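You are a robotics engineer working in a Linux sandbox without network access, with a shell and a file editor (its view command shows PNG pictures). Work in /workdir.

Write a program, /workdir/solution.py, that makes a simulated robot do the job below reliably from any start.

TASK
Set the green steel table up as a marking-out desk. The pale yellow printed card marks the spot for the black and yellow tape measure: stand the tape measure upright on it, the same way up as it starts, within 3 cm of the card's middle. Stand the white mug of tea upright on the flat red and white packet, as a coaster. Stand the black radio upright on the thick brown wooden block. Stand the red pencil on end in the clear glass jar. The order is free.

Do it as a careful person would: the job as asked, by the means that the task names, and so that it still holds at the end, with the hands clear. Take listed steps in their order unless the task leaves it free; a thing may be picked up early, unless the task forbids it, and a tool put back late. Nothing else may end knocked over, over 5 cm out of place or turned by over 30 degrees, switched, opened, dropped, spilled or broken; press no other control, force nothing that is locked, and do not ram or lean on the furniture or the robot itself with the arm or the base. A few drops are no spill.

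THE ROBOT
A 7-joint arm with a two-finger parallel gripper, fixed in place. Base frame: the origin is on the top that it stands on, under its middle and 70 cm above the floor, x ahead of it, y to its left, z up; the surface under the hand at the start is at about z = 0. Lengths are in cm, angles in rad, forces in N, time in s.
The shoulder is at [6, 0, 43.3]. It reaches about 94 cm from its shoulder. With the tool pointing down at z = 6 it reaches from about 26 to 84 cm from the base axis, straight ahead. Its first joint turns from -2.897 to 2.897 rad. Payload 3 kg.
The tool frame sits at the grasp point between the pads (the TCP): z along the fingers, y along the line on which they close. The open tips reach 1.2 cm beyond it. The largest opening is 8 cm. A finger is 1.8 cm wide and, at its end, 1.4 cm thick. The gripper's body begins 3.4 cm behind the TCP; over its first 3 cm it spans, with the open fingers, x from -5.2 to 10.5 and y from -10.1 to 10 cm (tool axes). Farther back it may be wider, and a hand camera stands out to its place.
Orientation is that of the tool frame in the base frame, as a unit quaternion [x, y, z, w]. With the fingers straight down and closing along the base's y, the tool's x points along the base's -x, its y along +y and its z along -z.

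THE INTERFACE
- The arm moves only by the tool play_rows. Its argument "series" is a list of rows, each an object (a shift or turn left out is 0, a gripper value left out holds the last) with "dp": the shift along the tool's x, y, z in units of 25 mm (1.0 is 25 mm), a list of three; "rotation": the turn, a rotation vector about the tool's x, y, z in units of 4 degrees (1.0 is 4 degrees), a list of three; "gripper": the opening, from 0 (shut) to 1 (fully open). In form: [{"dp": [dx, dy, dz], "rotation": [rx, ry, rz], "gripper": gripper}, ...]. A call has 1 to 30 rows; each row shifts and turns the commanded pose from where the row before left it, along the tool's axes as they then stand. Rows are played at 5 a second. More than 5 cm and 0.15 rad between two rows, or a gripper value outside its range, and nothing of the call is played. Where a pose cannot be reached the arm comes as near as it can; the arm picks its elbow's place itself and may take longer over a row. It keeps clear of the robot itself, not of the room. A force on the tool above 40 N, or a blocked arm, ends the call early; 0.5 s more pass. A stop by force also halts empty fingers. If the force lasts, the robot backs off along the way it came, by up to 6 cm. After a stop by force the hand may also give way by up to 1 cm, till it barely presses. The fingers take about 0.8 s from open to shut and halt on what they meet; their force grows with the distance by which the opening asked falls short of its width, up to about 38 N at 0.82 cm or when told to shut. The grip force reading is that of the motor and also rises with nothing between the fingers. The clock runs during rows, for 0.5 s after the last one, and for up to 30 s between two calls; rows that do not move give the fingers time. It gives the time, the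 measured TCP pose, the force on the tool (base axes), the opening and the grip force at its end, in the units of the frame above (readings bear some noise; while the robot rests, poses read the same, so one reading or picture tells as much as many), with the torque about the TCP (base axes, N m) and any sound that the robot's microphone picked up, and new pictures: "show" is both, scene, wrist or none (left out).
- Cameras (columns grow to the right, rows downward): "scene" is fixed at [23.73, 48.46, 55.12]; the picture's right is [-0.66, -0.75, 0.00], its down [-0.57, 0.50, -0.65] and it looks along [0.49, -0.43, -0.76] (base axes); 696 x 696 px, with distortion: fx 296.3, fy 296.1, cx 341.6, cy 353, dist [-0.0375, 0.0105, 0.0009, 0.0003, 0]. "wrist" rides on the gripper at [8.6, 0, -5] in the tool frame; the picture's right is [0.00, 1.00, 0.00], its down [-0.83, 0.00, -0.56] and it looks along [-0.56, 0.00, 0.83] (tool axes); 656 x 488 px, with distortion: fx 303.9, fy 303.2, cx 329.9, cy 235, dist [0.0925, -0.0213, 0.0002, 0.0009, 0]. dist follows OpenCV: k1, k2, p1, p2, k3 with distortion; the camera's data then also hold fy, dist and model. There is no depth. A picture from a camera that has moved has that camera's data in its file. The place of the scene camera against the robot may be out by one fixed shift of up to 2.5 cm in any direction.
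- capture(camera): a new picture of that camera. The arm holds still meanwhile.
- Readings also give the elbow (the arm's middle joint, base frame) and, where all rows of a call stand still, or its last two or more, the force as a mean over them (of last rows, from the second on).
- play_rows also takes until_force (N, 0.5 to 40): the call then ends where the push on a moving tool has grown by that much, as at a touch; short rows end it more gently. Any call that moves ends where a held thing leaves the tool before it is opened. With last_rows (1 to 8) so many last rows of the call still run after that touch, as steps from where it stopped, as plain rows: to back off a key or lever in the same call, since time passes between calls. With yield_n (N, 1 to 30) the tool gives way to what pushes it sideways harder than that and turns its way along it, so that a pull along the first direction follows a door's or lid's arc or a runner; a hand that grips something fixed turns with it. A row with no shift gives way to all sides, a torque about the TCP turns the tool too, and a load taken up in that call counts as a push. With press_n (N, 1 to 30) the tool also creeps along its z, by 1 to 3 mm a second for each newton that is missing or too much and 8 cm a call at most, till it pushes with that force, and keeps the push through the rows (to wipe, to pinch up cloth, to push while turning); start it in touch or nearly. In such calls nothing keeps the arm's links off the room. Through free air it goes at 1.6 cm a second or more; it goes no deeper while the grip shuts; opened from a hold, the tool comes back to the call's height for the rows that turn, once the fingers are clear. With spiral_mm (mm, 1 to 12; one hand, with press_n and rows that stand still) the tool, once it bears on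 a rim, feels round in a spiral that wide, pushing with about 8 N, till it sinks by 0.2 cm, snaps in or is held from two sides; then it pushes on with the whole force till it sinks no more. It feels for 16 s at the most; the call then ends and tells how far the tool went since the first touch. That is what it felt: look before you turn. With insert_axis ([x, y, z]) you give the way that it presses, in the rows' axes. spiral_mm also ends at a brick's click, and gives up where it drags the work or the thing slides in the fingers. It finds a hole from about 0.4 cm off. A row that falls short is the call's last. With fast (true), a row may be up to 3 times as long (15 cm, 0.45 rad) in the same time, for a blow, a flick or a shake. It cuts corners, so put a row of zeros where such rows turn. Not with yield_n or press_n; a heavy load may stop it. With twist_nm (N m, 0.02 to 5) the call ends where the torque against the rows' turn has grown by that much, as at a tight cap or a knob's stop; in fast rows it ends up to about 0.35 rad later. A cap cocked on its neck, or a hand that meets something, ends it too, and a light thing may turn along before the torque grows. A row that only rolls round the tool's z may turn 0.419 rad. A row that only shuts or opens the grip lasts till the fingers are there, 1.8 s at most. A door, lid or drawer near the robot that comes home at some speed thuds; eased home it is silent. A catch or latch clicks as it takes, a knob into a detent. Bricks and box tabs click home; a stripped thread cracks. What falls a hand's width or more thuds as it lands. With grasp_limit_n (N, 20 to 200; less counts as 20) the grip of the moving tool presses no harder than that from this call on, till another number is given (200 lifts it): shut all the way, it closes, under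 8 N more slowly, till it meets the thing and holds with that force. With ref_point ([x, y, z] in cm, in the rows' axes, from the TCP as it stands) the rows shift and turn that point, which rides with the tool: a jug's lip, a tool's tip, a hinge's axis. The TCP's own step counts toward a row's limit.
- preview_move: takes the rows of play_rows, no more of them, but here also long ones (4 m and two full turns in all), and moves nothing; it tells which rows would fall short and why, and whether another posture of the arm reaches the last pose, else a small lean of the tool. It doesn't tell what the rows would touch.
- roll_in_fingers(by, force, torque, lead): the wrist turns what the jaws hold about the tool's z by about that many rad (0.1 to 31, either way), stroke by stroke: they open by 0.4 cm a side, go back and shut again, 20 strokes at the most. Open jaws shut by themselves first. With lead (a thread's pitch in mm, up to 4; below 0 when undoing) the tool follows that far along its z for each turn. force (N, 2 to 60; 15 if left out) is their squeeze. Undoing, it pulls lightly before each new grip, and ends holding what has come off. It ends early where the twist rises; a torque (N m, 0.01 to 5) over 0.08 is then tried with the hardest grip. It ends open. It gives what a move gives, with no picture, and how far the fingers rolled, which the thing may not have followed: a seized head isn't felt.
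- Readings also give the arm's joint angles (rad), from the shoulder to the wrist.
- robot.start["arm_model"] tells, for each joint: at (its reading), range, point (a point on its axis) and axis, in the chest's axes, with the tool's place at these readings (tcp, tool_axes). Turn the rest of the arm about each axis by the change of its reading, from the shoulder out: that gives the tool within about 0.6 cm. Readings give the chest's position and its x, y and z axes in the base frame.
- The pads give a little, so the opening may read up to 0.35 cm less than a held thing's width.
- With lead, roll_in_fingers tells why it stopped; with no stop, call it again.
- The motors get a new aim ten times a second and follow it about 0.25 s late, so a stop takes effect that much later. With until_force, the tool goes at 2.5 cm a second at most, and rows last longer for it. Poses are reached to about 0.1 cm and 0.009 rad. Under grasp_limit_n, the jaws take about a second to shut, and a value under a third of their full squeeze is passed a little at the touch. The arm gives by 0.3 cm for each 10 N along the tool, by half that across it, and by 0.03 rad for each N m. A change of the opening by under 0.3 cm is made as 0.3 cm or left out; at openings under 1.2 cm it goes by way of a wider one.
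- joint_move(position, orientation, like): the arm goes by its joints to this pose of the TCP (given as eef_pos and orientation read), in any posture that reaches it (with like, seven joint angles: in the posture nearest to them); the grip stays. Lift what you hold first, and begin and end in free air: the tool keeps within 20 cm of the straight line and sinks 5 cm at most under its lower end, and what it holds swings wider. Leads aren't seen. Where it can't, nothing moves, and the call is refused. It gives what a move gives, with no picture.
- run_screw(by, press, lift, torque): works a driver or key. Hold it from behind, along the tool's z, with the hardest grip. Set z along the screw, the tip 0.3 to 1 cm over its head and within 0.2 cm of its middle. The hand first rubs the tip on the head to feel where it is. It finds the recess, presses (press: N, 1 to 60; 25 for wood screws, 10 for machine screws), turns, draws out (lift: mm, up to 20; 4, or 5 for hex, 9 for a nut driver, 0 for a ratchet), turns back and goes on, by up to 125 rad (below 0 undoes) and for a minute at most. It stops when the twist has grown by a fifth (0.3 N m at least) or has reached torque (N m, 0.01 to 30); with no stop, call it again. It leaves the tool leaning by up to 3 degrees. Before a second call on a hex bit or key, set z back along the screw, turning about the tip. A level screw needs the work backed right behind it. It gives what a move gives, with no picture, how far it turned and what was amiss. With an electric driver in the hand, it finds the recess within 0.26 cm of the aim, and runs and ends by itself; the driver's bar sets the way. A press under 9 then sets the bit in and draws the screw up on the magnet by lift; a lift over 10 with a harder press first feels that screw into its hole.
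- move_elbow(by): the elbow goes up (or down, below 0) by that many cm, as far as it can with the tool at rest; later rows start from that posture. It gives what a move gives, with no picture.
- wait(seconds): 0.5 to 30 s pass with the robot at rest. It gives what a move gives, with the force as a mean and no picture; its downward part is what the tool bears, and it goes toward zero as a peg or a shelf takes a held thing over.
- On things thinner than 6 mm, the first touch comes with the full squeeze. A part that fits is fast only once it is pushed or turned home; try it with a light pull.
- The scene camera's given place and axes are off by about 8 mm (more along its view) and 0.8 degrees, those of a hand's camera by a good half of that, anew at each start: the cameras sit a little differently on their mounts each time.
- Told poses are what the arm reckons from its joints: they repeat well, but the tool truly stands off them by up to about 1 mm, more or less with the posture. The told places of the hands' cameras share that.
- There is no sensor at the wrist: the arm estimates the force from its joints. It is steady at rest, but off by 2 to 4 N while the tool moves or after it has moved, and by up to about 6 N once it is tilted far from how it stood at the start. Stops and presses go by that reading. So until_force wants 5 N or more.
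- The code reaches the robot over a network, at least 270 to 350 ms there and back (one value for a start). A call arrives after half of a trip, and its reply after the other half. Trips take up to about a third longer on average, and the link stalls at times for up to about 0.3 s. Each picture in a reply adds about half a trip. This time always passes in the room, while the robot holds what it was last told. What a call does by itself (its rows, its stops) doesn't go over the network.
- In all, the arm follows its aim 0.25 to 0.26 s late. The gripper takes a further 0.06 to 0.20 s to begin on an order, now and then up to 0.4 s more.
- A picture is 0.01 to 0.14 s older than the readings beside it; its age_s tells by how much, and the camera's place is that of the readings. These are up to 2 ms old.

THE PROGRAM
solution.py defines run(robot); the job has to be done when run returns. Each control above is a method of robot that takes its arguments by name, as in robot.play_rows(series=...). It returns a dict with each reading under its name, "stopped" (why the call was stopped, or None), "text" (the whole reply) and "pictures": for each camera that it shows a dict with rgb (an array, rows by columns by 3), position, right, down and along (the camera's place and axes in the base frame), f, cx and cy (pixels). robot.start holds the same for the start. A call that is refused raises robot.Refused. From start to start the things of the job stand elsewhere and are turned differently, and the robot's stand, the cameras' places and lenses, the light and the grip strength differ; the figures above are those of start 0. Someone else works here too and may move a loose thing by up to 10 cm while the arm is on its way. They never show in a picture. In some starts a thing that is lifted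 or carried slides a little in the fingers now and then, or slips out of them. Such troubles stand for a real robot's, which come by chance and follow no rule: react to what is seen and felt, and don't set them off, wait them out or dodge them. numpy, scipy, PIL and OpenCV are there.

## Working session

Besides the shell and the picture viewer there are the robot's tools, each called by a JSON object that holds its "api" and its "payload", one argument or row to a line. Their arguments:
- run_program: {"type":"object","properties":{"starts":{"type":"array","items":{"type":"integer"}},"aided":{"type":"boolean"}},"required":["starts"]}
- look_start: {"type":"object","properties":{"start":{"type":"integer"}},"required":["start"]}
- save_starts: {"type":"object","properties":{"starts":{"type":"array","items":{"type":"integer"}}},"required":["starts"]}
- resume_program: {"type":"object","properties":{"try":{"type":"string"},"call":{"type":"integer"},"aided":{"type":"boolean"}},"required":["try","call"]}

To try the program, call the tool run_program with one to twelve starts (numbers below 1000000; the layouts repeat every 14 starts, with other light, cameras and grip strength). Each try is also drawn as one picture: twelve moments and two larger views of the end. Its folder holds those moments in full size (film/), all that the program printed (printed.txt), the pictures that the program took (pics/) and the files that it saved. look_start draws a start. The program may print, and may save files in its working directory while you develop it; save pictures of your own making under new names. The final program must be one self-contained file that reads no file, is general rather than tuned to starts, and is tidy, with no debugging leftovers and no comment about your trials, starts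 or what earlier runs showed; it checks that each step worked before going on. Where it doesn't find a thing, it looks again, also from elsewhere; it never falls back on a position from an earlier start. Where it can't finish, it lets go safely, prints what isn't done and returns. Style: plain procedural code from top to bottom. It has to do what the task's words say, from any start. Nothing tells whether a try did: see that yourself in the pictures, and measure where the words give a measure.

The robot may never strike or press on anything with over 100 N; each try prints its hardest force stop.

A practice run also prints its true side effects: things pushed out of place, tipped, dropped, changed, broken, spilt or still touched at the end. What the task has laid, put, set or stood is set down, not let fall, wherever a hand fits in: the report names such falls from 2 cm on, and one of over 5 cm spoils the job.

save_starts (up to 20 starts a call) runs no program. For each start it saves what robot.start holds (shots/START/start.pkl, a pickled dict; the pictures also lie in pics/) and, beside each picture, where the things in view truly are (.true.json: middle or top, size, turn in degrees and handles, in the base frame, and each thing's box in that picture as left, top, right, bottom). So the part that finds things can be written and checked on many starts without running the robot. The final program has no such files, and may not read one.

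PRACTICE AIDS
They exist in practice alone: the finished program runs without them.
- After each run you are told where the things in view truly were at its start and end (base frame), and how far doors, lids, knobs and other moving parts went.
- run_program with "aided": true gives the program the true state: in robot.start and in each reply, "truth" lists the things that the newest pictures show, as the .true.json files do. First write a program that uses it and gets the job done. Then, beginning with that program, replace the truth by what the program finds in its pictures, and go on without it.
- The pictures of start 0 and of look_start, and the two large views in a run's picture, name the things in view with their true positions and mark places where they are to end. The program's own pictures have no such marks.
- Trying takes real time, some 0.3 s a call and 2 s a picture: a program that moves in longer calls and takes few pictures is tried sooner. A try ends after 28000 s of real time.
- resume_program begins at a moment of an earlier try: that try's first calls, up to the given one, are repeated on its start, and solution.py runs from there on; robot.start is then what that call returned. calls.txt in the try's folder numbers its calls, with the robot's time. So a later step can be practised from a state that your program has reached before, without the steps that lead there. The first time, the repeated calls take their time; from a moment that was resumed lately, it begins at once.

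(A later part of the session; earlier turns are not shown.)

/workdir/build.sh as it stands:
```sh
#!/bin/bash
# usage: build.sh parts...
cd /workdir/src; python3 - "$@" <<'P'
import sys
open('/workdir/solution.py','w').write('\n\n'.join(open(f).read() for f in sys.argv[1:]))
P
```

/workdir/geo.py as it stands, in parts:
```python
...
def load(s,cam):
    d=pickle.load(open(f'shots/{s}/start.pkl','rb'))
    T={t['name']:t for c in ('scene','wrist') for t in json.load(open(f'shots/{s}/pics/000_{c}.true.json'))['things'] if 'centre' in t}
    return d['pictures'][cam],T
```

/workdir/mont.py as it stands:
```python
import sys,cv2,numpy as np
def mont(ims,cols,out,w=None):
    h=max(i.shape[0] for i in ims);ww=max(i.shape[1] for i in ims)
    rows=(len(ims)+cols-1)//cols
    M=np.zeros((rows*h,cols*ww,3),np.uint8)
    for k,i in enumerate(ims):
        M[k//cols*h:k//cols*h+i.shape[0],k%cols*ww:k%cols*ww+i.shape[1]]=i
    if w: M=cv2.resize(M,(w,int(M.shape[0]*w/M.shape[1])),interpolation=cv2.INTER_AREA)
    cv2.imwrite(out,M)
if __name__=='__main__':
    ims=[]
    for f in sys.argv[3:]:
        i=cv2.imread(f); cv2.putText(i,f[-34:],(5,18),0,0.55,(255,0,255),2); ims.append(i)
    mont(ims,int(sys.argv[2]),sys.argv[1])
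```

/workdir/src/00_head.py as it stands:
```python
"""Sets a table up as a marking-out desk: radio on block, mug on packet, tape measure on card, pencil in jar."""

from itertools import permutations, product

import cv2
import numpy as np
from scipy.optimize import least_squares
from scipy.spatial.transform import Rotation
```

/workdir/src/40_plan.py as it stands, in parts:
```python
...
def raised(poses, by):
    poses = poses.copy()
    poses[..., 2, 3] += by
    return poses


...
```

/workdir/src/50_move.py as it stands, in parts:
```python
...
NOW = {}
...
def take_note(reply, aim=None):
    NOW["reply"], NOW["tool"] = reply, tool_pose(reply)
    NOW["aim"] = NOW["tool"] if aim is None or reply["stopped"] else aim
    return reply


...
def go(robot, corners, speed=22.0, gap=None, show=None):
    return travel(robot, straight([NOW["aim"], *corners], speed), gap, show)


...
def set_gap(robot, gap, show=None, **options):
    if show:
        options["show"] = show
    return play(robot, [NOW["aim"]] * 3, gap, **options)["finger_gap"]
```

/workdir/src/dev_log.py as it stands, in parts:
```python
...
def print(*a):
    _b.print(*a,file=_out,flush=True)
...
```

{"api": "run_program", "payload": {
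  "starts": [1,2,3,5,6,7,8,9,10,11,12,13],
  "aided": true
}}

```text
start 1: the program ran to its end; ended at 182 s after 62 calls; force stops 0; side effects: none; picture: runs/004_start1/film.png
truly, at the start (base frame, cm): tape measure middle [32.1, -64.9, 3.3], turned 0.0 degrees; job card middle [51.3, -39.7, 0.0], turned 2.0 degrees; mug middle [62.7, -58.4, 4.8], turned 34.0 degrees; disc packet middle [44.7, -27.4, 1.3], turned 177.0 degrees; radio middle [36.6, 10.7, 9.6], turned -65.0 degrees; timber offcut middle [62.8, -3.1, 3.0], turned 81.0 degrees; carpenter pencil middle [25.8, -28.3, 0.4], turned -14.0 degrees; brush jar top [35.0, -13.2, 0.4], turned 62.0 degrees
truly, at the end (base frame, cm): tape measure middle [51.3, -39.8, 3.4], turned -13.0 degrees; job card middle [51.3, -39.7, 0.0], turned 2.0 degrees; mug middle [45.7, -26.1, 7.2], turned 43.0 degrees; disc packet middle [44.7, -27.4, 1.2], turned 177.0 degrees; radio middle [63.2, -3.1, 15.6], turned -99.0 degrees; timber offcut middle [62.8, -3.1, 3.0], turned 81.0 degrees; carpenter pencil middle [35.0, -13.1, 5.9], turned -128.0 degrees; brush jar top [35.0, -13.2, 0.4], turned 62.0 degrees; radio tuning knob middle [56.6, -12.1, 11.6], turned to 0.0 degrees (shut 0.0, open 270.0); radio volume knob middle [57.3, -7.4, 11.6], turned to 0.0 degrees (shut 0.0, open 270.0); brush jar middle [35.0, -13.2, 4.5], turned 62.0 degrees
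truly, parts that move: radio tuning knob turns from 0 (shut) to 270 (open) degrees: 0 at the start, 0 to 0 on the way, 0 at the end; radio volume knob turns from 0 (shut) to 270 (open) degrees: 0 at the start, 0 to 0 on the way, 0 at the end

start 2: the program ran to its end; ended at 195 s after 65 calls; force stops 0; side effects: none; picture: runs/004_start2/film.png
truly, at the start (base frame, cm): tape measure middle [90.4, -3.7, 3.3], turned 45.0 degrees; job card middle [74.0, 11.5, 0.0], turned -9.0 degrees; mug middle [86.6, 2.8, 4.8], turned -139.0 degrees; disc packet middle [79.8, 30.5, 1.3], turned 150.0 degrees; radio middle [25.2, 28.0, 9.6], turned 123.0 degrees; timber offcut middle [48.1, 60.2, 3.0], turned 96.0 degrees; carpenter pencil middle [62.7, 34.3, 0.4], turned 88.0 degrees; brush jar top [64.7, 45.9, 0.4], turned -133.0 degrees; radio volume knob middle [26.7, 35.1, 5.6], turned to 0.0 degrees (shut 0.0, open 270.0); radio tuning knob middle [24.2, 39.1, 5.6], turned to 0.0 degrees (shut 0.0, open 270.0)
truly, at the end (base frame, cm): tape measure middle [74.0, 11.5, 3.4], turned 96.0 degrees; job card middle [74.0, 11.5, 0.0], turned -9.0 degrees; mug middle [78.6, 28.9, 7.2], turned -120.0 degrees; disc packet middle [79.8, 30.5, 1.2], turned 150.0 degrees; radio middle [48.1, 60.0, 15.6], turned 96.0 degrees; timber offcut middle [48.1, 60.2, 3.0], turned 96.0 degrees; carpenter pencil middle [64.7, 46.0, 5.9], turned -92.0 degrees; brush jar top [64.7, 45.9, 0.4], turned -133.0 degrees
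truly, parts that move: radio volume knob turns from 0 (shut) to 270 (open) degrees: 0 at the start, 0 to 0 on the way, 0 at the end; radio tuning knob turns from 0 (shut) to 270 (open) degrees: 0 at the start, 0 to 0 on the way, 0 at the end

start 3: the program ran to its end; ended at 201 s after 66 calls; force stops 0; side effects: none; picture: runs/004_start3/film.png
truly, at the start (base frame, cm): tape measure middle [84.1, -10.9, 3.3], turned 45.0 degrees; job card middle [67.3, 8.3, 0.0], turned 53.0 degrees; mug middle [86.2, 9.4, 4.8], turned -49.0 degrees; disc packet middle [72.3, 30.9, 1.3], turned -155.0 degrees; radio middle [22.7, 23.7, 9.6], turned -98.0 degrees; timber offcut middle [39.5, 57.8, 3.0], turned -14.0 degrees; carpenter pencil middle [55.2, 17.5, 0.4], turned 92.0 degrees; brush jar top [55.6, 35.3, 0.4], turned -29.0 degrees; radio volume knob middle [16.9, 19.3, 5.6], turned to 0.0 degrees (shut 0.0, open 270.0); radio tuning knob middle [16.3, 14.6, 5.6], turned to 0.0 degrees (shut 0.0, open 270.0)
truly, at the end (base frame, cm): tape measure middle [84.1, -11.0, 3.3], turned 45.0 degrees; job card middle [67.3, 8.3, 0.0], turned 53.0 degrees; mug middle [73.6, 29.6, 7.2], turned -40.0 degrees; disc packet middle [72.4, 30.9, 1.2], turned -155.0 degrees; radio middle [39.4, 58.2, 15.6], turned -14.0 degrees; timber offcut middle [39.5, 57.8, 3.0], turned -14.0 degrees; carpenter pencil middle [55.6, 35.4, 5.9], turned 166.0 degrees; brush jar top [55.6, 35.3, 0.4], turned -29.0 degrees
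truly, parts that move: radio volume knob turns from 0 (shut) to 270 (open) degrees: 0 at the start, 0 to 0 on the way, 0 at the end; radio tuning knob turns from 0 (shut) to 270 (open) degrees: 0 at the start, 0 to 0 on the way, 0 at the end

start 5: the program ran to its end; ended at 156 s after 49 calls; force stops 0; side effects: none; picture: runs/004_start5/film.png
truly, at the start (base frame, cm): tape measure middle [47.2, 16.6, 3.3], turned 0.0 degrees; job card middle [27.0, 30.7, 0.0], turned 92.0 degrees; mug middle [31.8, 10.3, 4.8], turned 14.0 degrees; disc packet middle [43.8, 37.6, 1.3], turned -118.0 degrees; radio middle [15.0, 75.9, 9.6], turned 0.0 degrees; timber offcut middle [47.0, 74.7, 3.0], turned 0.0 degrees; carpenter pencil middle [25.6, 43.9, 0.4], turned 165.0 degrees; brush jar top [38.5, 54.9, 0.4], turned 178.0 degrees
truly, at the end (base frame, cm): tape measure middle [27.1, 30.7, 3.4], turned 62.0 degrees; job card middle [27.0, 30.7, 0.0], turned 91.0 degrees; mug middle [33.0, 11.9, 4.8], turned 24.0 degrees; disc packet middle [43.8, 37.6, 1.3], turned -118.0 degrees; radio middle [15.0, 75.9, 9.6], turned 0.0 degrees; timber offcut middle [47.0, 74.7, 3.0], turned 0.0 degrees; carpenter pencil middle [38.2, 55.1, 5.9], turned -17.0 degrees; brush jar top [38.5, 54.9, 0.4], turned 178.0 degrees
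truly, parts that move: radio tuning knob turns from 0 (shut) to 270 (open) degrees: 0 at the start, 0 to 0 on the way, 0 at the end; radio volume knob turns from 0 (shut) to 270 (open) degrees: 0 at the start, 0 to 0 on the way, 0 at the end

start 6: the program ran to its end; ended at 189 s after 65 calls; force stops 0; side effects: none; picture: runs/004_start6/film.png
truly, at the start (base frame, cm): tape measure middle [76.3, -8.0, 3.3], turned 45.0 degrees; job card middle [72.9, 15.9, 0.0], turned 43.0 degrees; mug middle [90.6, 11.7, 4.8], turned 172.0 degrees; disc packet middle [81.4, 31.9, 1.3], turned 45.0 degrees; radio middle [30.1, 32.9, 9.6], turned -41.0 degrees; timber offcut middle [42.7, 55.9, 3.0], turned -19.0 degrees; carpenter pencil middle [63.1, 25.7, 0.4], turned 168.0 degrees; brush jar top [61.3, 39.2, 0.4], turned -66.0 degrees; radio volume knob middle [30.7, 25.6, 5.6], turned to 0.0 degrees (shut 0.0, open 270.0); radio tuning knob middle [34.2, 22.5, 5.6], turned to 0.0 degrees (shut 0.0, open 270.0)
truly, at the end (base frame, cm): tape measure middle [72.9, 15.9, 3.4], turned 58.0 degrees; job card middle [72.9, 15.9, 0.0], turned 43.0 degrees; mug middle [79.5, 32.2, 7.2], turned 179.0 degrees; disc packet middle [81.4, 31.9, 1.2], turned 45.0 degrees; radio middle [42.8, 56.3, 15.6], turned -19.0 degrees; timber offcut middle [42.7, 55.9, 3.0], turned -19.0 degrees; carpenter pencil middle [61.3, 39.2, 5.9], turned 122.0 degrees; brush jar top [61.3, 39.2, 0.4], turned -66.0 degrees
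truly, parts that move: radio volume knob turns from 0 (shut) to 270 (open) degrees: 0 at the start, 0 to 0 on the way, 0 at the end; radio tuning knob turns from 0 (shut) to 270 (open) degrees: 0 at the start, 0 to 0 on the way, 0 at the end

start 7: the program ran to its end; ended at 206 s after 68 calls; force stops 0; side effects: none; picture: runs/004_start7/film.png
truly, at the start (base frame, cm): tape measure middle [15.0, -26.5, 3.3], turned -45.0 degrees; job card middle [61.1, -15.1, 0.0], turned 168.0 degrees; mug middle [33.6, -37.9, 4.8], turned 117.0 degrees; disc packet middle [45.0, -24.3, 1.3], turned 77.0 degrees; radio middle [60.0, 32.3, 9.6], turned 128.0 degrees; timber offcut middle [88.2, 7.6, 3.0], turned -45.0 degrees; carpenter pencil middle [53.6, 15.7, 0.4], turned -101.0 degrees; brush jar top [62.6, 9.3, 0.4], turned -108.0 degrees; brush jar middle [62.6, 9.3, 4.5], turned -108.0 degrees
truly, at the end (base frame, cm): tape measure middle [61.1, -15.2, 3.4], turned 33.0 degrees; job card middle [61.1, -15.1, 0.0], turned 168.0 degrees; mug middle [43.8, -23.3, 7.2], turned 136.0 degrees; disc packet middle [45.0, -24.2, 1.2], turned 77.0 degrees; radio middle [88.4, 7.5, 15.6], turned 135.0 degrees; timber offcut middle [88.2, 7.6, 3.0], turned -45.0 degrees; carpenter pencil middle [62.6, 9.2, 5.9], turned 104.0 degrees; brush jar top [62.6, 9.3, 0.4], turned -108.0 degrees

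start 8: the program crashed; ended at 142 s after 51 calls; force stops 0; side effects: radio tipped; radio was dropped, not set down; radio was let fall 8 cm into its place; picture: runs/004_start8/film.png
truly, at the start (base frame, cm): tape measure middle [43.5, -46.8, 3.3], turned 0.0 degrees; job card middle [46.4, -33.1, 0.0], turned 154.0 degrees; mug middle [44.4, -57.1, 4.8], turned -3.0 degrees; disc packet middle [66.6, -54.9, 1.3], turned -130.0 degrees; radio middle [40.0, 7.6, 9.6], turned -41.0 degrees; timber offcut middle [69.6, 7.0, 3.0], turned 112.0 degrees; carpenter pencil middle [62.3, -35.7, 0.4], turned 45.0 degrees; brush jar top [56.2, -18.1, 0.4], turned -65.0 degrees; radio volume knob middle [40.5, 0.3, 5.6], turned to 0.0 degrees (shut 0.0, open 270.0); radio tuning knob middle [44.0, -2.8, 5.6], turned to 0.0 degrees (shut 0.0, open 270.0); brush jar middle [56.2, -18.1, 4.5], turned -65.0 degrees
truly, at the end (base frame, cm): tape measure middle [46.4, -33.1, 3.4], turned 19.0 degrees; job card middle [46.4, -33.1, 0.0], turned 154.0 degrees; mug middle [68.2, -54.4, 7.2], turned 6.0 degrees; disc packet middle [66.6, -54.9, 1.2], turned -130.0 degrees; radio middle [28.7, -3.7, 5.5], turned -39.0 degrees; timber offcut middle [69.6, 7.0, 3.0], turned 112.0 degrees; carpenter pencil middle [65.4, -33.1, 0.4], turned 41.0 degrees; brush jar top [56.2, -18.1, 0.4], turned -65.0 degrees; brush jar middle [56.2, -18.1, 4.5], turned -65.0 degrees
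truly, parts that move: radio volume knob turns from 0 (shut) to 270 (open) degrees: 0 at the start, 0 to 0 on the way, 0 at the end; radio tuning knob turns from 0 (shut) to 270 (open) degrees: 0 at the start, 0 to 0 on the way, 0 at the end
Traceback (most recent call last):
  File "solution.py", line 635, in run
    try: _run(L)
         ~~~~^^^
  File "solution.py", line 594, in run
    for name in order: job(robot,name)
                       ~~~^^^^^^^^^^^^
  File "solution.py", line 573, in job
    travel(robot,eased(lambda s:swing(a,b,plan['yaw'],s),12),show='both'); observe(name)
    ~~~~~~^^^^^^^^^^^^^^^^^^^^^^^^^^^^^^^^^^^^^^^^^^^^^^^^^^^^^^^^^^^^^^^
  File "solution.py", line 482, in travel
    reply = play(robot, poses, gap, **({"show": show} if show and poses is calls[-1] else {}))
  File "solution.py", line 454, in play
    return take_note(robot.play_rows(series=rows, **options), poses[-1])
                     ~~~~~~~~~~~~~~~^^^^^^^^^^^^^^^^^^^^^^^^
  File "solution.py", line 621, in call
    try: r=getattr(s.r,name)(**kw)
           ~~~~~~~~~~~~~~~~~^^^^^^
Refused: row 1 steps farther than a row can; nothing moved

start 9: the program ran to its end; ended at 177 s after 62 calls; force stops 0; side effects: none; picture: runs/004_start9/film.png
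truly, at the start (base frame, cm): tape measure middle [47.5, -58.7, 3.3], turned 0.0 degrees; job card middle [48.0, -51.8, 0.0], turned 0.0 degrees; mug middle [62.2, -63.9, 4.8], turned -144.0 degrees; disc packet middle [73.2, -48.3, 1.3], turned -47.0 degrees; radio middle [40.6, 1.4, 9.6], turned -79.0 degrees; timber offcut middle [69.5, -15.7, 3.0], turned -74.0 degrees; carpenter pencil middle [46.5, -42.2, 0.4], turned 173.0 degrees; brush jar top [51.6, -25.2, 0.4], turned 55.0 degrees; brush jar middle [51.6, -25.2, 4.5], turned 55.0 degrees
truly, at the end (base frame, cm): tape measure middle [48.1, -51.9, 3.4], turned 0.0 degrees; job card middle [48.0, -51.8, 0.0], turned 0.0 degrees; mug middle [71.7, -49.3, 7.2], turned -138.0 degrees; disc packet middle [73.2, -48.3, 1.2], turned -47.0 degrees; radio middle [69.8, -15.6, 15.6], turned -74.0 degrees; timber offcut middle [69.5, -15.7, 3.0], turned -74.0 degrees; carpenter pencil middle [51.4, -25.2, 5.9], turned 176.0 degrees; brush jar top [51.6, -25.2, 0.4], turned 55.0 degrees; brush jar middle [51.6, -25.2, 4.5], turned 55.0 degrees; radio volume knob middle [66.3, -22.0, 11.6], turned to 0.0 degrees (shut 0.0, open 270.0); radio tuning knob middle [67.6, -26.5, 11.6], turned to 0.0 degrees (shut 0.0, open 270.0)
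truly, parts that move: radio tuning knob turns from 0 (shut) to 270 (open) degrees: 0 at the start, 0 to 0 on the way, 0 at the end; radio volume knob turns from 0 (shut) to 270 (open) degrees: 0 at the start, 0 to 0 on the way, 0 at the end

start 10: the program ran to its end; ended at 178 s after 60 calls; force stops 0; side effects: none; picture: runs/004_start10/film.png
truly, at the start (base frame, cm): tape measure middle [48.1, -31.5, 3.3], turned 0.0 degrees; job card middle [52.7, -60.4, 0.0], turned -66.0 degrees; mug middle [70.7, -49.1, 4.8], turned -144.0 degrees; disc packet middle [70.4, -31.1, 1.3], turned -129.0 degrees; radio middle [43.5, 0.2, 9.6], turned -15.0 degrees; timber offcut middle [77.5, 0.0, 3.0], turned 0.0 degrees; carpenter pencil middle [51.7, -21.5, 0.4], turned 73.0 degrees; brush jar top [66.7, -14.3, 0.4], turned -28.0 degrees; radio volume knob middle [47.2, -6.1, 5.6], turned to 0.0 degrees (shut 0.0, open 270.0); radio tuning knob middle [51.8, -7.3, 5.6], turned to 0.0 degrees (shut 0.0, open 270.0); brush jar middle [66.7, -14.3, 4.5], turned -28.0 degrees
truly, at the end (base frame, cm): tape measure middle [52.7, -60.4, 3.4], turned -21.0 degrees; job card middle [52.7, -60.4, 0.0], turned -66.0 degrees; mug middle [66.1, -45.2, 4.8], turned -134.0 degrees; disc packet middle [70.4, -31.1, 1.3], turned -129.0 degrees; radio middle [77.4, 0.0, 15.6], turned 0.0 degrees; timber offcut middle [77.5, 0.0, 3.0], turned 0.0 degrees; carpenter pencil middle [66.7, -14.4, 5.9], turned 78.0 degrees; brush jar top [66.7, -14.3, 0.4], turned -28.0 degrees
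truly, parts that move: radio volume knob turns from 0 (shut) to 270 (open) degrees: 0 at the start, 0 to 0 on the way, 0 at the end; radio tuning knob turns from 0 (shut) to 270 (open) degrees: 0 at the start, 0 to 0 on the way, 0 at the end

start 11: the program ran to its end; ended at 195 s after 66 calls; force stops 0; side effects: none; picture: runs/004_start11/film.png
truly, at the start (base frame, cm): tape measure middle [42.3, -42.5, 3.3], turned 0.0 degrees; job card middle [45.0, -37.0, 0.0], turned 0.0 degrees; mug middle [65.7, -54.1, 4.8], turned 86.0 degrees; disc packet middle [62.6, -26.3, 1.3], turned 117.0 degrees; radio middle [35.4, 4.0, 9.6], turned 157.0 degrees; timber offcut middle [63.7, 12.7, 3.0], turned 81.0 degrees; carpenter pencil middle [50.6, -19.0, 0.4], turned -59.0 degrees; brush jar top [39.0, -23.0, 0.4], turned -125.0 degrees
truly, at the end (base frame, cm): tape measure middle [45.0, -37.1, 3.4], turned 0.0 degrees; job card middle [45.0, -37.0, 0.0], turned 0.0 degrees; mug middle [62.0, -24.5, 7.2], turned 102.0 degrees; disc packet middle [62.6, -26.3, 1.2], turned 117.0 degrees; radio middle [63.9, 12.7, 15.6], turned -99.0 degrees; timber offcut middle [63.7, 12.7, 3.0], turned 81.0 degrees; carpenter pencil middle [39.0, -23.0, 5.9], turned 62.0 degrees; brush jar top [39.0, -23.0, 0.4], turned -125.0 degrees; brush jar middle [39.0, -23.0, 4.5], turned -125.0 degrees; radio tuning knob middle [57.3, 3.7, 11.6], turned to 0.0 degrees (shut 0.0, open 270.0); radio volume knob middle [58.0, 8.4, 11.6], turned to 0.0 degrees (shut 0.0, open 270.0)
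truly, parts that move: radio volume knob turns from 0 (shut) to 270 (open) degrees: 0 at the start, 0 to 0 on the way, 0 at the end; radio tuning knob turns from 0 (shut) to 270 (open) degrees: 0 at the start, 0 to 0 on the way, 0 at the end

start 12: the program ran to its end; ended at 187 s after 63 calls; force stops 0; side effects: none; picture: runs/004_start12/film.png
truly, at the start (base frame, cm): tape measure middle [21.9, -62.7, 3.3], turned 0.0 degrees; job card middle [25.3, -38.1, 0.0], turned 64.0 degrees; mug middle [44.3, -63.2, 4.8], turned -38.0 degrees; disc packet middle [44.6, -45.4, 1.3], turned 41.0 degrees; radio middle [29.0, 9.3, 9.6], turned -178.0 degrees; timber offcut middle [67.0, 12.7, 3.0], turned -38.0 degrees; carpenter pencil middle [46.2, -15.7, 0.4], turned 177.0 degrees; brush jar top [67.1, -27.8, 0.4], turned 115.0 degrees; brush jar middle [67.1, -27.8, 4.5], turned 115.0 degrees
truly, at the end (base frame, cm): tape measure middle [25.4, -38.1, 3.4], turned 19.0 degrees; job card middle [25.3, -38.1, 0.0], turned 64.0 degrees; mug middle [45.9, -46.7, 7.2], turned -35.0 degrees; disc packet middle [44.6, -45.4, 1.2], turned 41.0 degrees; radio middle [67.2, 12.6, 15.6], turned 142.0 degrees; timber offcut middle [67.0, 12.7, 3.0], turned -38.0 degrees; carpenter pencil middle [67.1, -27.8, 5.9], turned 115.0 degrees; brush jar top [67.1, -27.8, 0.4], turned 115.0 degrees
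truly, parts that move: radio volume knob turns from 0 (shut) to 270 (open) degrees: 0 at the start, 0 to 0 on the way, 0 at the end; radio tuning knob turns from 0 (shut) to 270 (open) degrees: 0 at the start, 0 to 0 on the way, 0 at the end

start 13: the program ran to its end; ended at 170 s after 59 calls; force stops 0; side effects: spilled 11 ml or g; something was spilt; picture: runs/004_start13/film.png
truly, at the start (base frame, cm): tape measure middle [41.8, -64.8, 3.3], turned 0.0 degrees; job card middle [43.3, -54.8, 0.0], turned -62.0 degrees; mug middle [62.9, -62.5, 4.8], turned 155.0 degrees; disc packet middle [64.0, -43.1, 1.3], turned 23.0 degrees; radio middle [35.3, -6.3, 9.6], turned -4.0 degrees; timber offcut middle [71.7, 4.8, 3.0], turned 170.0 degrees; carpenter pencil middle [69.4, -29.8, 0.4], turned 34.0 degrees; brush jar top [47.4, -20.6, 0.4], turned 114.0 degrees; radio tuning knob middle [44.8, -12.1, 5.6], turned to 0.0 degrees (shut 0.0, open 270.0); radio volume knob middle [40.1, -11.8, 5.6], turned to 0.0 degrees (shut 0.0, open 270.0); brush jar middle [47.4, -20.6, 4.5], turned 114.0 degrees
truly, at the end (base frame, cm): tape measure middle [43.3, -54.8, 3.4], turned -2.0 degrees; job card middle [43.3, -54.8, 0.0], turned -62.0 degrees; mug middle [58.8, -64.6, 4.8], turned 140.0 degrees; disc packet middle [64.0, -43.1, 1.3], turned 23.0 degrees; radio middle [71.2, 5.3, 15.6], turned -10.0 degrees; timber offcut middle [71.7, 4.8, 3.0], turned 170.0 degrees; carpenter pencil middle [47.3, -20.6, 5.9], turned 177.0 degrees; brush jar top [47.4, -20.6, 0.4], turned 114.0 degrees; brush jar middle [47.4, -20.6, 4.5], turned 114.0 degrees
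truly, parts that move: radio tuning knob turns from 0 (shut) to 270 (open) degrees: 0 at the start, 0 to 0 on the way, 0 at the end; radio volume knob turns from 0 (shut) to 270 (open) degrees: 0 at the start, 0 to 0 on the way, 0 at the end
```

```bash
cd /workdir; cat > ex.py <<'E'
import sys,re
# ex.py run job [maxlines]
L=open(f'runs/{sys.argv[1]}/dev.txt').read().split('\n'); on=False;n=0
for l in L:
    if l.startswith('JOB'): on=l.split()[1]==sys.argv[2]
    if on and not l.startswith('err'):
        l=re.sub(r' M \[.*?\]','',l); l=re.sub(r' q \[.*?\]','',l) if 'q' not in sys.argv[3:] else l
        print(l.strip()[:230]); n+=1
E
grep -c MOVED runs/004*/dev.txt | tr '\n' ' '; grep -H "LOST\|NOT PLANNED\|no plan" runs/004*/dev.txt; echo; python3 ex.py 004_start3 tape | sed -n 5,16p; echo;  python3 ex.py 004_start5 mug | sed -n '1p;5,13p'; echo; python3 ex.py 004_start8 radio | tail -8; echo; python3 ex.py 004_start10 mug | sed -n '1p;5,13p'; echo; python3 ex.py 004_start13 mug | sed -n '1p;5,14p'
```

```text
runs/004_start1/dev.txt:0 runs/004_start10/dev.txt:0 runs/004_start11/dev.txt:0 runs/004_start12/dev.txt:0 runs/004_start13/dev.txt:0 runs/004_start2/dev.txt:0 runs/004_start3/dev.txt:1 runs/004_start5/dev.txt:0 runs/004_start6/dev.txt:0 runs/004_start7/dev.txt:1 runs/004_start8/dev.txt:0 runs/004_start9/dev.txt:0 runs/004_start10/dev.txt:LOST
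runs/004_start13/dev.txt:LOST
runs/004_start3/dev.txt:LOST
runs/004_start5/dev.txt:LOST
runs/004_start5/dev.txt:NOT PLANNED radio
runs/004_start8/dev.txt:LOST

#27 play_ 5 t74 [83.82, -11.23, 4.46] F [0.0, 0.0, 0.5] gap 6.22 0.1
#28 play_ 3 t76 [83.81, -11.22, 4.43] F [0.7, 0.2, 0.7] gap 3.2 21.9
#29 play_ 7 t78 [83.8, -11.2, 9.24] F [0.2, 1.1, -1.6] gap 0.0 12.3 stopped in row 6: the held thing left the tool
#30 play_ 21 t84 [67.11, 7.94, 9.43] F [1.6, -0.1, 0.2] gap 0.0 12.0
LOST
#31 play_ 10 t87 [66.13, 6.75, 18.32] F [2.1, 1.1, -1.5] gap 0.0 11.7
#32 play_ 11 t90 [65.32, 5.66, 38.09] F [-0.4, 0.8, -0.8] gap 0.0 11.9

JOB mug cost 2.46 grasp [2.7 2.6 7.9] [-0.12  0.12 -0.98]
#15 play_ 5 t49 [32.11, 13.02, 7.87] F [-0.5, -1.2, 2.4] gap 3.0 0.0
#16 play_ 3 t51 [32.07, 13.02, 7.91] F [1.2, -0.7, 4.7] gap 0.57 33.0
#17 play_ 10 t53 [33.83, 13.99, 13.87] F [-1.9, -0.7, -2.1] gap 0.0 26.8 stopped in row 6: the held thing left the tool
T mug [33.0, 11.9, 4.8] 24.0 0 in tool [1.96 2.22 8.86]
#18 play_ 23 t59 [44.74, 41.23, 16.83] F [-0.2, -3.7, 2.0] gap 0.0 25.9
LOST
#19 play_ 10 t62 [45.49, 41.08, 25.82] F [-2.6, 1.9, -0.5] gap 0.0 25.5
#20 play_ 9 t65 [45.48, 41.09, 37.92] F [0.2, 0.2, -1.2] gap 0.0 25.6

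#38 play_ 3 t106 [39.99, 7.59, 18.14] F [1.8, 0.4, 1.3] gap 1.16 40.1
#39 play_ 9 t108 [40.06, 7.62, 25.74] F [0.5, -1.5, -0.5] gap 0.0 30.4 stopped in row 7: the held thing left the tool
T radio [29.6, -4.2, 6.0] -42.0 102 in tool [  0.21 -15.71  19.8 ]
#40 play_ 22 t114 [69.58, 6.96, 26.58] F [-0.3, 0.2, 0.5] gap 0.0 30.7
T radio [28.7, -3.7, 5.5] -39.0 92 in tool [  5.35 -41.79  21.32]
LOST
#41 play_ 10 t117 [69.55, 6.94, 35.54] F [-0.2, 0.1, -0.6] gap 0.0 30.3
#42 play_ 3 t119 [69.58, 6.89, 37.94] F [-0.4, -0.7, -0.4] gap 0.0 30.8

JOB mug cost 0.91 grasp [ 1.  -3.6  7.6] [-0. -0. -1.]
#13 play_ 5 t32 [69.21, -45.66, 7.56] F [0.2, 0.0, 0.3] gap 3.03 0.1
#14 play_ 3 t34 [69.26, -45.72, 7.64] F [-0.5, 1.5, 2.4] gap 0.59 30.1
#15 play_ 7 t36 [69.23, -45.71, 12.57] F [-0.2, 1.2, -1.0] gap 0.0 21.0 stopped in row 7: the held thing left the tool
T mug [66.1, -45.2, 4.8] -134.0 0 in tool [1.59 2.78 7.76]
#16 play_ 14 t40 [66.96, -29.55, 12.62] F [1.5, -0.1, -0.7] gap 0.0 21.1
LOST
#17 play_ 10 t44 [66.94, -29.6, 21.57] F [0.1, 0.6, -1.1] gap 0.0 20.3
#18 play_ 10 t47 [65.37, -28.75, 37.94] F [-0.4, 0.0, -0.3] gap 0.0 21.2

JOB mug cost 3.84 grasp [2.8 2.5 8.4] [-0.35  0.35 -0.87]
#13 play_ 5 t32 [60.86, -64.34, 8.44] F [0.7, -1.6, -0.5] gap 2.96 0.1
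#14 play_ 3 t34 [60.9, -64.35, 8.49] F [1.6, -2.0, 0.8] gap 0.63 35.8
#15 play_ 7 t36 [60.95, -64.39, 13.41] F [-0.2, -2.0, 0.5] gap 0.0 27.8 stopped in row 7: the held thing left the tool
T mug [58.8, -64.7, 4.8] 141.0 0 in tool [ 4.69 -2.12  7.23]
#16 play_ 16 t40 [60.99, -45.33, 13.37] F [1.4, -1.6, -0.3] gap 0.0 27.9
LOST
#17 play_ 10 t44 [59.55, -43.49, 22.14] F [0.9, -2.1, -1.2] gap 0.0 27.6
#18 play_ 10 t47 [57.4, -41.43, 38.04] F [0.6, -1.7, -1.4] gap 0.0 28.1
```

```bash
cd /workdir; python3 ex.py 004_start8 radio | head -7;  for s in 1 2 3 5 6 7 8 9 10 11 12 13; do echo "== $s: $(grep -A12 '^JOB' runs/004_start$s/dev.txt | grep -o 'gap 3.[12].* [23][0-9]\.[0-9] \|gap 3.[12].* 4[0-9]\.[0-9] ' | head -1)"; grep "  T \|^JOB\|touch" runs/004_start$s/dev.txt | awk '/^JOB/{printf "%s%s g%s |", (NR>1?"\n":""), $2, substr($0,index($0,"] [")+2,22); c=0} /  T /{if(c<3 && (c==0||c==2)) printf " %s", substr($0,index($0,"in tool")-4); c++} /touch/{printf " t%.1f",$2} END{print ""}' | cut -c1-140 | grep -v "^tape"; done 2>&1 | sed 's/in tool//g; s/  */ /g'
```

```text
JOB radio cost 1.13 grasp [ 0.   0.  18.1] [ 0.  0. -1.]
#34 joint 0 t97 [46.96, 9.15, 38.01] F [0.5, 0.1, 1.2] gap 6.2 0.1
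#35 play_ 7 t99 [39.98, 7.61, 27.1] F [0.9, 0.7, 0.3] gap 4.6 0.0
#36 play_ 7 t102 [40.0, 7.6, 21.09] F [0.1, -0.3, 1.3] gap 4.6 0.0
#37 play_ 5 t104 [40.0, 7.6, 18.14] F [2.3, 0.8, 0.7] gap 4.6 0.1
#38 play_ 3 t106 [39.99, 7.59, 18.14] F [1.8, 0.4, 1.3] gap 1.16 40.1
#39 play_ 9 t108 [40.06, 7.62, 25.74] F [0.5, -1.5, -0.5] gap 0.0 30.4 stopped in row 7: the held thing left the tool
== 1: gap 3.19 23.3 
mug g[ 0. 0. -1.] q [-0.8 | 0 2 [-1.71 -3.96 2.95] 0 2 [-1.71 -4.02 2.97] t0.1
radio g[-0. 0. -1.] q [ 0.3 | 0 1 [-0.12 -0.16 8.55] 0 1 [-0.09 -0.22 8.48] t0.1
pencil g[-0.26 0. -0.97] q | t-0.0 0 1 [4.24 0. 2.36] 90 [ 4.26 -0.01 2.28] t0.1
== 2: gap 3.19 39.9 
mug g[-0. -0. -1.] q [ 0.1 | 0 2 [ 1.22 -2.36 2.93] 0 2 [ 1.2 -2.28 2.96] t0.2
radio g[-0.09 0. -1. ] q | 0 0 [-0.64 -0.02 8.57] 0 0 [-0.65 0.06 8.55] t0.0
pencil g[ 0.26 -0. -0.97] q | t-0.1 0 0 [-4.18 0.05 2.29] 60 [-4.2 0.02 2.31] t0.0
== 3: gap 3.2 21.9 
mug g[-0. 0. -1.] q [ 0.1 | 0 2 [ 1.65 -4.36 3.45] 0 2 [ 1.72 -4.35 3.43] t0.6
radio g[ 0.17 -0. -0.98] q | 0 2 [-1.73 -0.23 8.47] 0 2 [-1.67 -0.29 8.82] t0.5
pencil g[-0.26 0. -0.97] q | 0 0 [-0.32 -6.67 4.13]
pencil g[ 0.26 -0. -0.97] q | t-0.2 0 0 [-4.29 -0.02 2.25] 90 [-4.17 0.07 2.38] t0.3
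== 5: gap 3.19 33.1 
mug g[-0.12 0.12 -0.98] q | 0 0 [1.96 2.22 8.86]
pencil g[-0.26 0. -0.97] q | t-0.1 0 0 [4.21 0. 2.4 ] 93 [4.22 0.02 2.64] t0.1
== 6: gap 3.2 32.8 
mug g[-0.35 -0.35 -0.87] q | 0 2 [ 2.76 -2.34 2.76] 0 2 [ 2.74 -2.25 2.77] t0.2
radio g[-0. 0. -1.] q [ 0.9 | 0 1 [ 0.04 -0.14 8.47] 0 1 [ 0.03 -0.21 8.5 ] t0.1
pencil g[ 0.17 -0. -0.98] q | t-0.1 0 0 [4.33 0.01 1.9 ] 60 [ 4.4 -0.05 1.9 ] t0.1
== 7: gap 3.2 39.1 
mug g[-0. -0. -1.] q [-1. | 0 1 [1.51 4.53 2.86] 0 1 [1.46 4.57 2.9 ] t0.1
radio g[-0.09 -0.17 -0.98] q | 0 0 [-0.69 1.57 8.46] 0 1 [-0.7 1.55 8.44] t0.0
pencil g[ 0.26 -0. -0.97] q | 0 0 [-1.2 -4.46 3.94]
pencil g[ 0.26 -0. -0.97] q | t-0.1 0 0 [ 4.23 -0.07 2.23] 90 [4.21 0.02 2.29] t0.2
== 8: gap 3.2 40.2 
mug g[-0. -0. -1.] q [-1. | 0 2 [1.32 4.78 3.03] 0 2 [1.28 4.79 2.99] t0.2
radio g[ 0. 0. -1.] q [ 0.2 | 102 [ 0.21 -15.71 19.8 ]
pencil g[-0.26 0. -0.97] q | t-0.0 0 0 [-2.68 -0.43 12.43]
== 9: gap 3.19 42.5 
mug g[-0.24 0.24 -0.94] q | 0 0 [ 2.38 -4.87 2.74] 0 1 [ 2.39 -4.9 2.89] t0.1
radio g[ 0. 0. -1.] q [ 0. | 0 1 [0.03 0.11 8.5 ] 0 1 [-0.02 0.13 8.5 ] t0.1
pencil g[-0.26 0. -0.97] q | t-0.1 0 0 [-4.19 -0.05 2.28] 90 [-4.29 -0.03 2.27] t0.1
== 10: gap 3.18 30.3 
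mug g[-0. -0. -1.] q [-0.6 | 0 0 [1.59 2.78 7.76]
radio g[-0.09 0. -1. ] q | 0 0 [-0.72 0.01 8.49] 0 0 [-0.72 -0.01 8.5 ] t-0.0
pencil g[ 0.26 -0. -0.97] q | t-0.1 0 0 [-4.21 -0.02 2.24] 60 [-4.25 -0.05 2.21] t0.0
== 11: gap 3.19 24.8 
radio g[ 0.17 -0. -0.98] q | 0 0 [-1.57 0. 8.59] 0 1 [-1.57 -0.15 8.56] t0.1
pencil g[-0.09 0. -1. ] q | t-0.1 0 0 [-4.36 0.05 1.34] 60 [-4.43 -0.07 1.4 ] t0.0
mug g[ 0. -0. -1.] q [-0.7 | 0 1 [-1.15 -2.38 2.94] 0 1 [-1.21 -2.26 2.89] t0.2
== 12: gap 3.2 21.0 
mug g[ 0. -0. -1.] q [-1.1 | 0 2 [-1.82 3.55 2.96] 0 2 [-1.84 3.58 2.95] t0.2
radio g[ 0.34 -0. -0.94] q | 0 1 [-3.12 0.01 8.37] 0 1 [-3.12 -0.04 8.34] t0.1
pencil g[-0. 0. -1.] q [-0.4 | t-0.1 0 0 [-4.44 0.03 0.87] 60 [-4.43 -0.04 0.89] t-0.1
== 13: gap 3.18 36.1 
mug g[-0.35 0.35 -0.87] q | 0 0 [ 4.69 -2.12 7.23]
radio g[-0.17 0. -0.98] q | 0 1 [-1.46 0.12 9.18] 0 2 [-1.5 0.23 9.85] t1.6
pencil g[-0.26 0. -0.97] q | t-0.0 0 0 [4.2 0.03 2.34] 90 [ 4.23 -0.04 2.34] t0.0
```

```bash
cd /workdir
python3 ex.py 004_start8 pencil | sed -n '8,14p'
cat > src/x_main.py <<'E'
def run(robot):
    take_note(robot.start); P=NOW['aim']
    for d in (0,.4,.7,1.0,1.2):
        set_gap(robot,4); go(robot,[raised(P,-d)],5); print('depth',d+.3,set_gap(robot,0,show='wrist'))
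    go(robot,[raised(NOW['aim'],8.5)],10,show='both')
    robot.wait(seconds=1); go(robot,[],show='both')
E
./build.sh 00_head.py 10_geometry.py 30_arm.py 40_plan.py 50_move.py x_main.py dev_log.py; sed -n 36,39p runs/004_start8/calls.txt
```

```text
#48 play_ 3 t136 [65.55, -32.35, 1.54] F [0.1, -0.2, 1.0] gap 3.6 0.2
#49 play_ 3 t138 [65.55, -32.35, 1.53] F [0.1, -0.2, 1.0] gap 1.2 40.2
#50 play_ 19 t141 [65.57, -32.4, 13.1] F [-0.1, -0.1, -0.4] gap 0.0 31.4 stopped in row 10: the held thing left the tool
T carpenter pencil [65.4, -33.1, 0.4] 41.0 0 in tool [-2.68 -0.43 12.43]
#51 play_rows REFUSED row 1 steps farther than a row can; nothing moved

36 101.8 s play_rows
37 103.9 s play_rows
38 106.0 s play_rows
39 108.2 s play_rows
```

{"api": "resume_program", "payload": {
  "try": "004_start8",
  "call": 37,
  "aided": true
}}

```text
start 8: the program ran to its end; ended at 141 s after 18 calls; force stops 0; side effects: radio is still touched; picture: runs/005_start8/film.png
truly, at the start (base frame, cm): tape measure middle [43.5, -46.8, 3.3], turned 0.0 degrees; job card middle [46.4, -33.1, 0.0], turned 154.0 degrees; mug middle [44.4, -57.1, 4.8], turned -3.0 degrees; disc packet middle [66.6, -54.9, 1.3], turned -130.0 degrees; radio middle [40.0, 7.6, 9.6], turned -41.0 degrees; timber offcut middle [69.6, 7.0, 3.0], turned 112.0 degrees; carpenter pencil middle [62.3, -35.7, 0.4], turned 45.0 degrees; brush jar top [56.2, -18.1, 0.4], turned -65.0 degrees; radio volume knob middle [40.5, 0.3, 5.6], turned to 0.0 degrees (shut 0.0, open 270.0); radio tuning knob middle [44.0, -2.8, 5.6], turned to 0.0 degrees (shut 0.0, open 270.0); brush jar middle [56.2, -18.1, 4.5], turned -65.0 degrees
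truly, at the end (base frame, cm): tape measure middle [46.4, -33.1, 3.4], turned 19.0 degrees; job card middle [46.4, -33.1, 0.0], turned 154.0 degrees; mug middle [68.2, -54.5, 7.2], turned 6.0 degrees; disc packet middle [66.6, -54.9, 1.2], turned -130.0 degrees; radio middle [40.3, 7.9, 17.6], turned -41.0 degrees; timber offcut middle [69.6, 7.0, 3.0], turned 112.0 degrees; carpenter pencil middle [62.3, -35.7, 0.4], turned 45.0 degrees; brush jar top [56.2, -18.1, 0.4], turned -65.0 degrees; radio volume knob middle [40.9, 0.7, 13.4], turned to 0.0 degrees (shut 0.0, open 270.0); radio tuning knob middle [44.5, -2.4, 13.4], turned to 0.0 degrees (shut 0.0, open 270.0); brush jar middle [56.2, -18.1, 4.5], turned -65.0 degrees
truly, parts that move: radio volume knob turns from 0 (shut) to 270 (open) degrees: 0 at the start, 0 to 0 on the way, 0 at the end; radio tuning knob turns from 0 (shut) to 270 (open) degrees: 0 at the start, 0 to 0 on the way, 0 at the end
```

```bash
cd /workdir; sed 's/ q \[.*\]//' runs/005_start8/dev.txt | cut -c1-150 | grep -v "gap [34]\.[09]"; python3 - <<'E'
import pickle,cv2,numpy as np
from mont import mont
L=pickle.load(open('runs/005_start8/log.pkl','rb'))
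W=[cv2.imdecode(r['pictures']['wrist']['png'],1)[...,::-1] for _,_,r in L if r.get('pictures') and 'wrist' in r['pictures']]
L2=pickle.load(open('runs/004_start8/log.pkl','rb'))
ims=[W[-6],W[-3],W[-1]]+[cv2.imdecode(L2[i][2]['pictures'][c]['png'],1)[...,::-1][:488,:656] for i,c in((39,'wrist'),(39,'scene'),(40,'scene'))]
mont(ims,3,'v/a.png',1500)
E
```

```text
   #3 play_ 3 t109 [39.99, 7.6, 18.13] F [2.5, 1.2, 0.0] M [-0.06, 0.22, 0.12] gap 1.16 40.2
depth 0.3 1.16
   #6 play_ 3 t115 [40.02, 7.6, 17.25] F [2.6, -0.6, -8.4] M [-0.03, 0.12, 0.15] gap 0.0 30.8 stopped in row 3: the held thing left the tool
      T radio [40.2, 7.7, 9.6] -41.0 0 in tool [-0.06  0.19  7.65]
depth 0.7 0.0
   #9 play_ 3 t122 [39.91, 7.6, 17.28] F [-1.0, 1.7, -7.2] M [-0.02, -0.09, 0.03] gap 0.0 31.0
depth 1.0 0.0
   #12 play_ 3 t129 [39.88, 7.62, 17.22] F [0.3, 1.4, -0.1] M [-0.1, -0.13, -0.01] gap 0.0 31.0
depth 1.3 0.0
   #15 play_ 3 t134 [39.89, 7.65, 17.03] F [-0.2, 1.4, 0.8] M [-0.11, -0.1, 0.05] gap 0.0 31.0
depth 1.5 0.0
   #16 play_ 9 t137 [39.86, 7.59, 25.24] F [0.8, -0.4, -12.0] M [-0.05, -0.01, -0.06] gap 0.0 31.1
      T radio [40.3, 7.8, 17.6] -41.0 2 in tool [-0.19  0.45  7.64]
   #17 wait 0 t139 [39.86, 7.59, 25.22] F [0.7, -0.4, -12.0] M [-0.06, -0.01, -0.06] gap 0.0 30.5
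   #18 play_ 1 t140 [39.86, 7.59, 25.22] F [0.8, -0.4, -12.0] M [-0.06, -0.01, -0.05] gap 0.0 30.8
```

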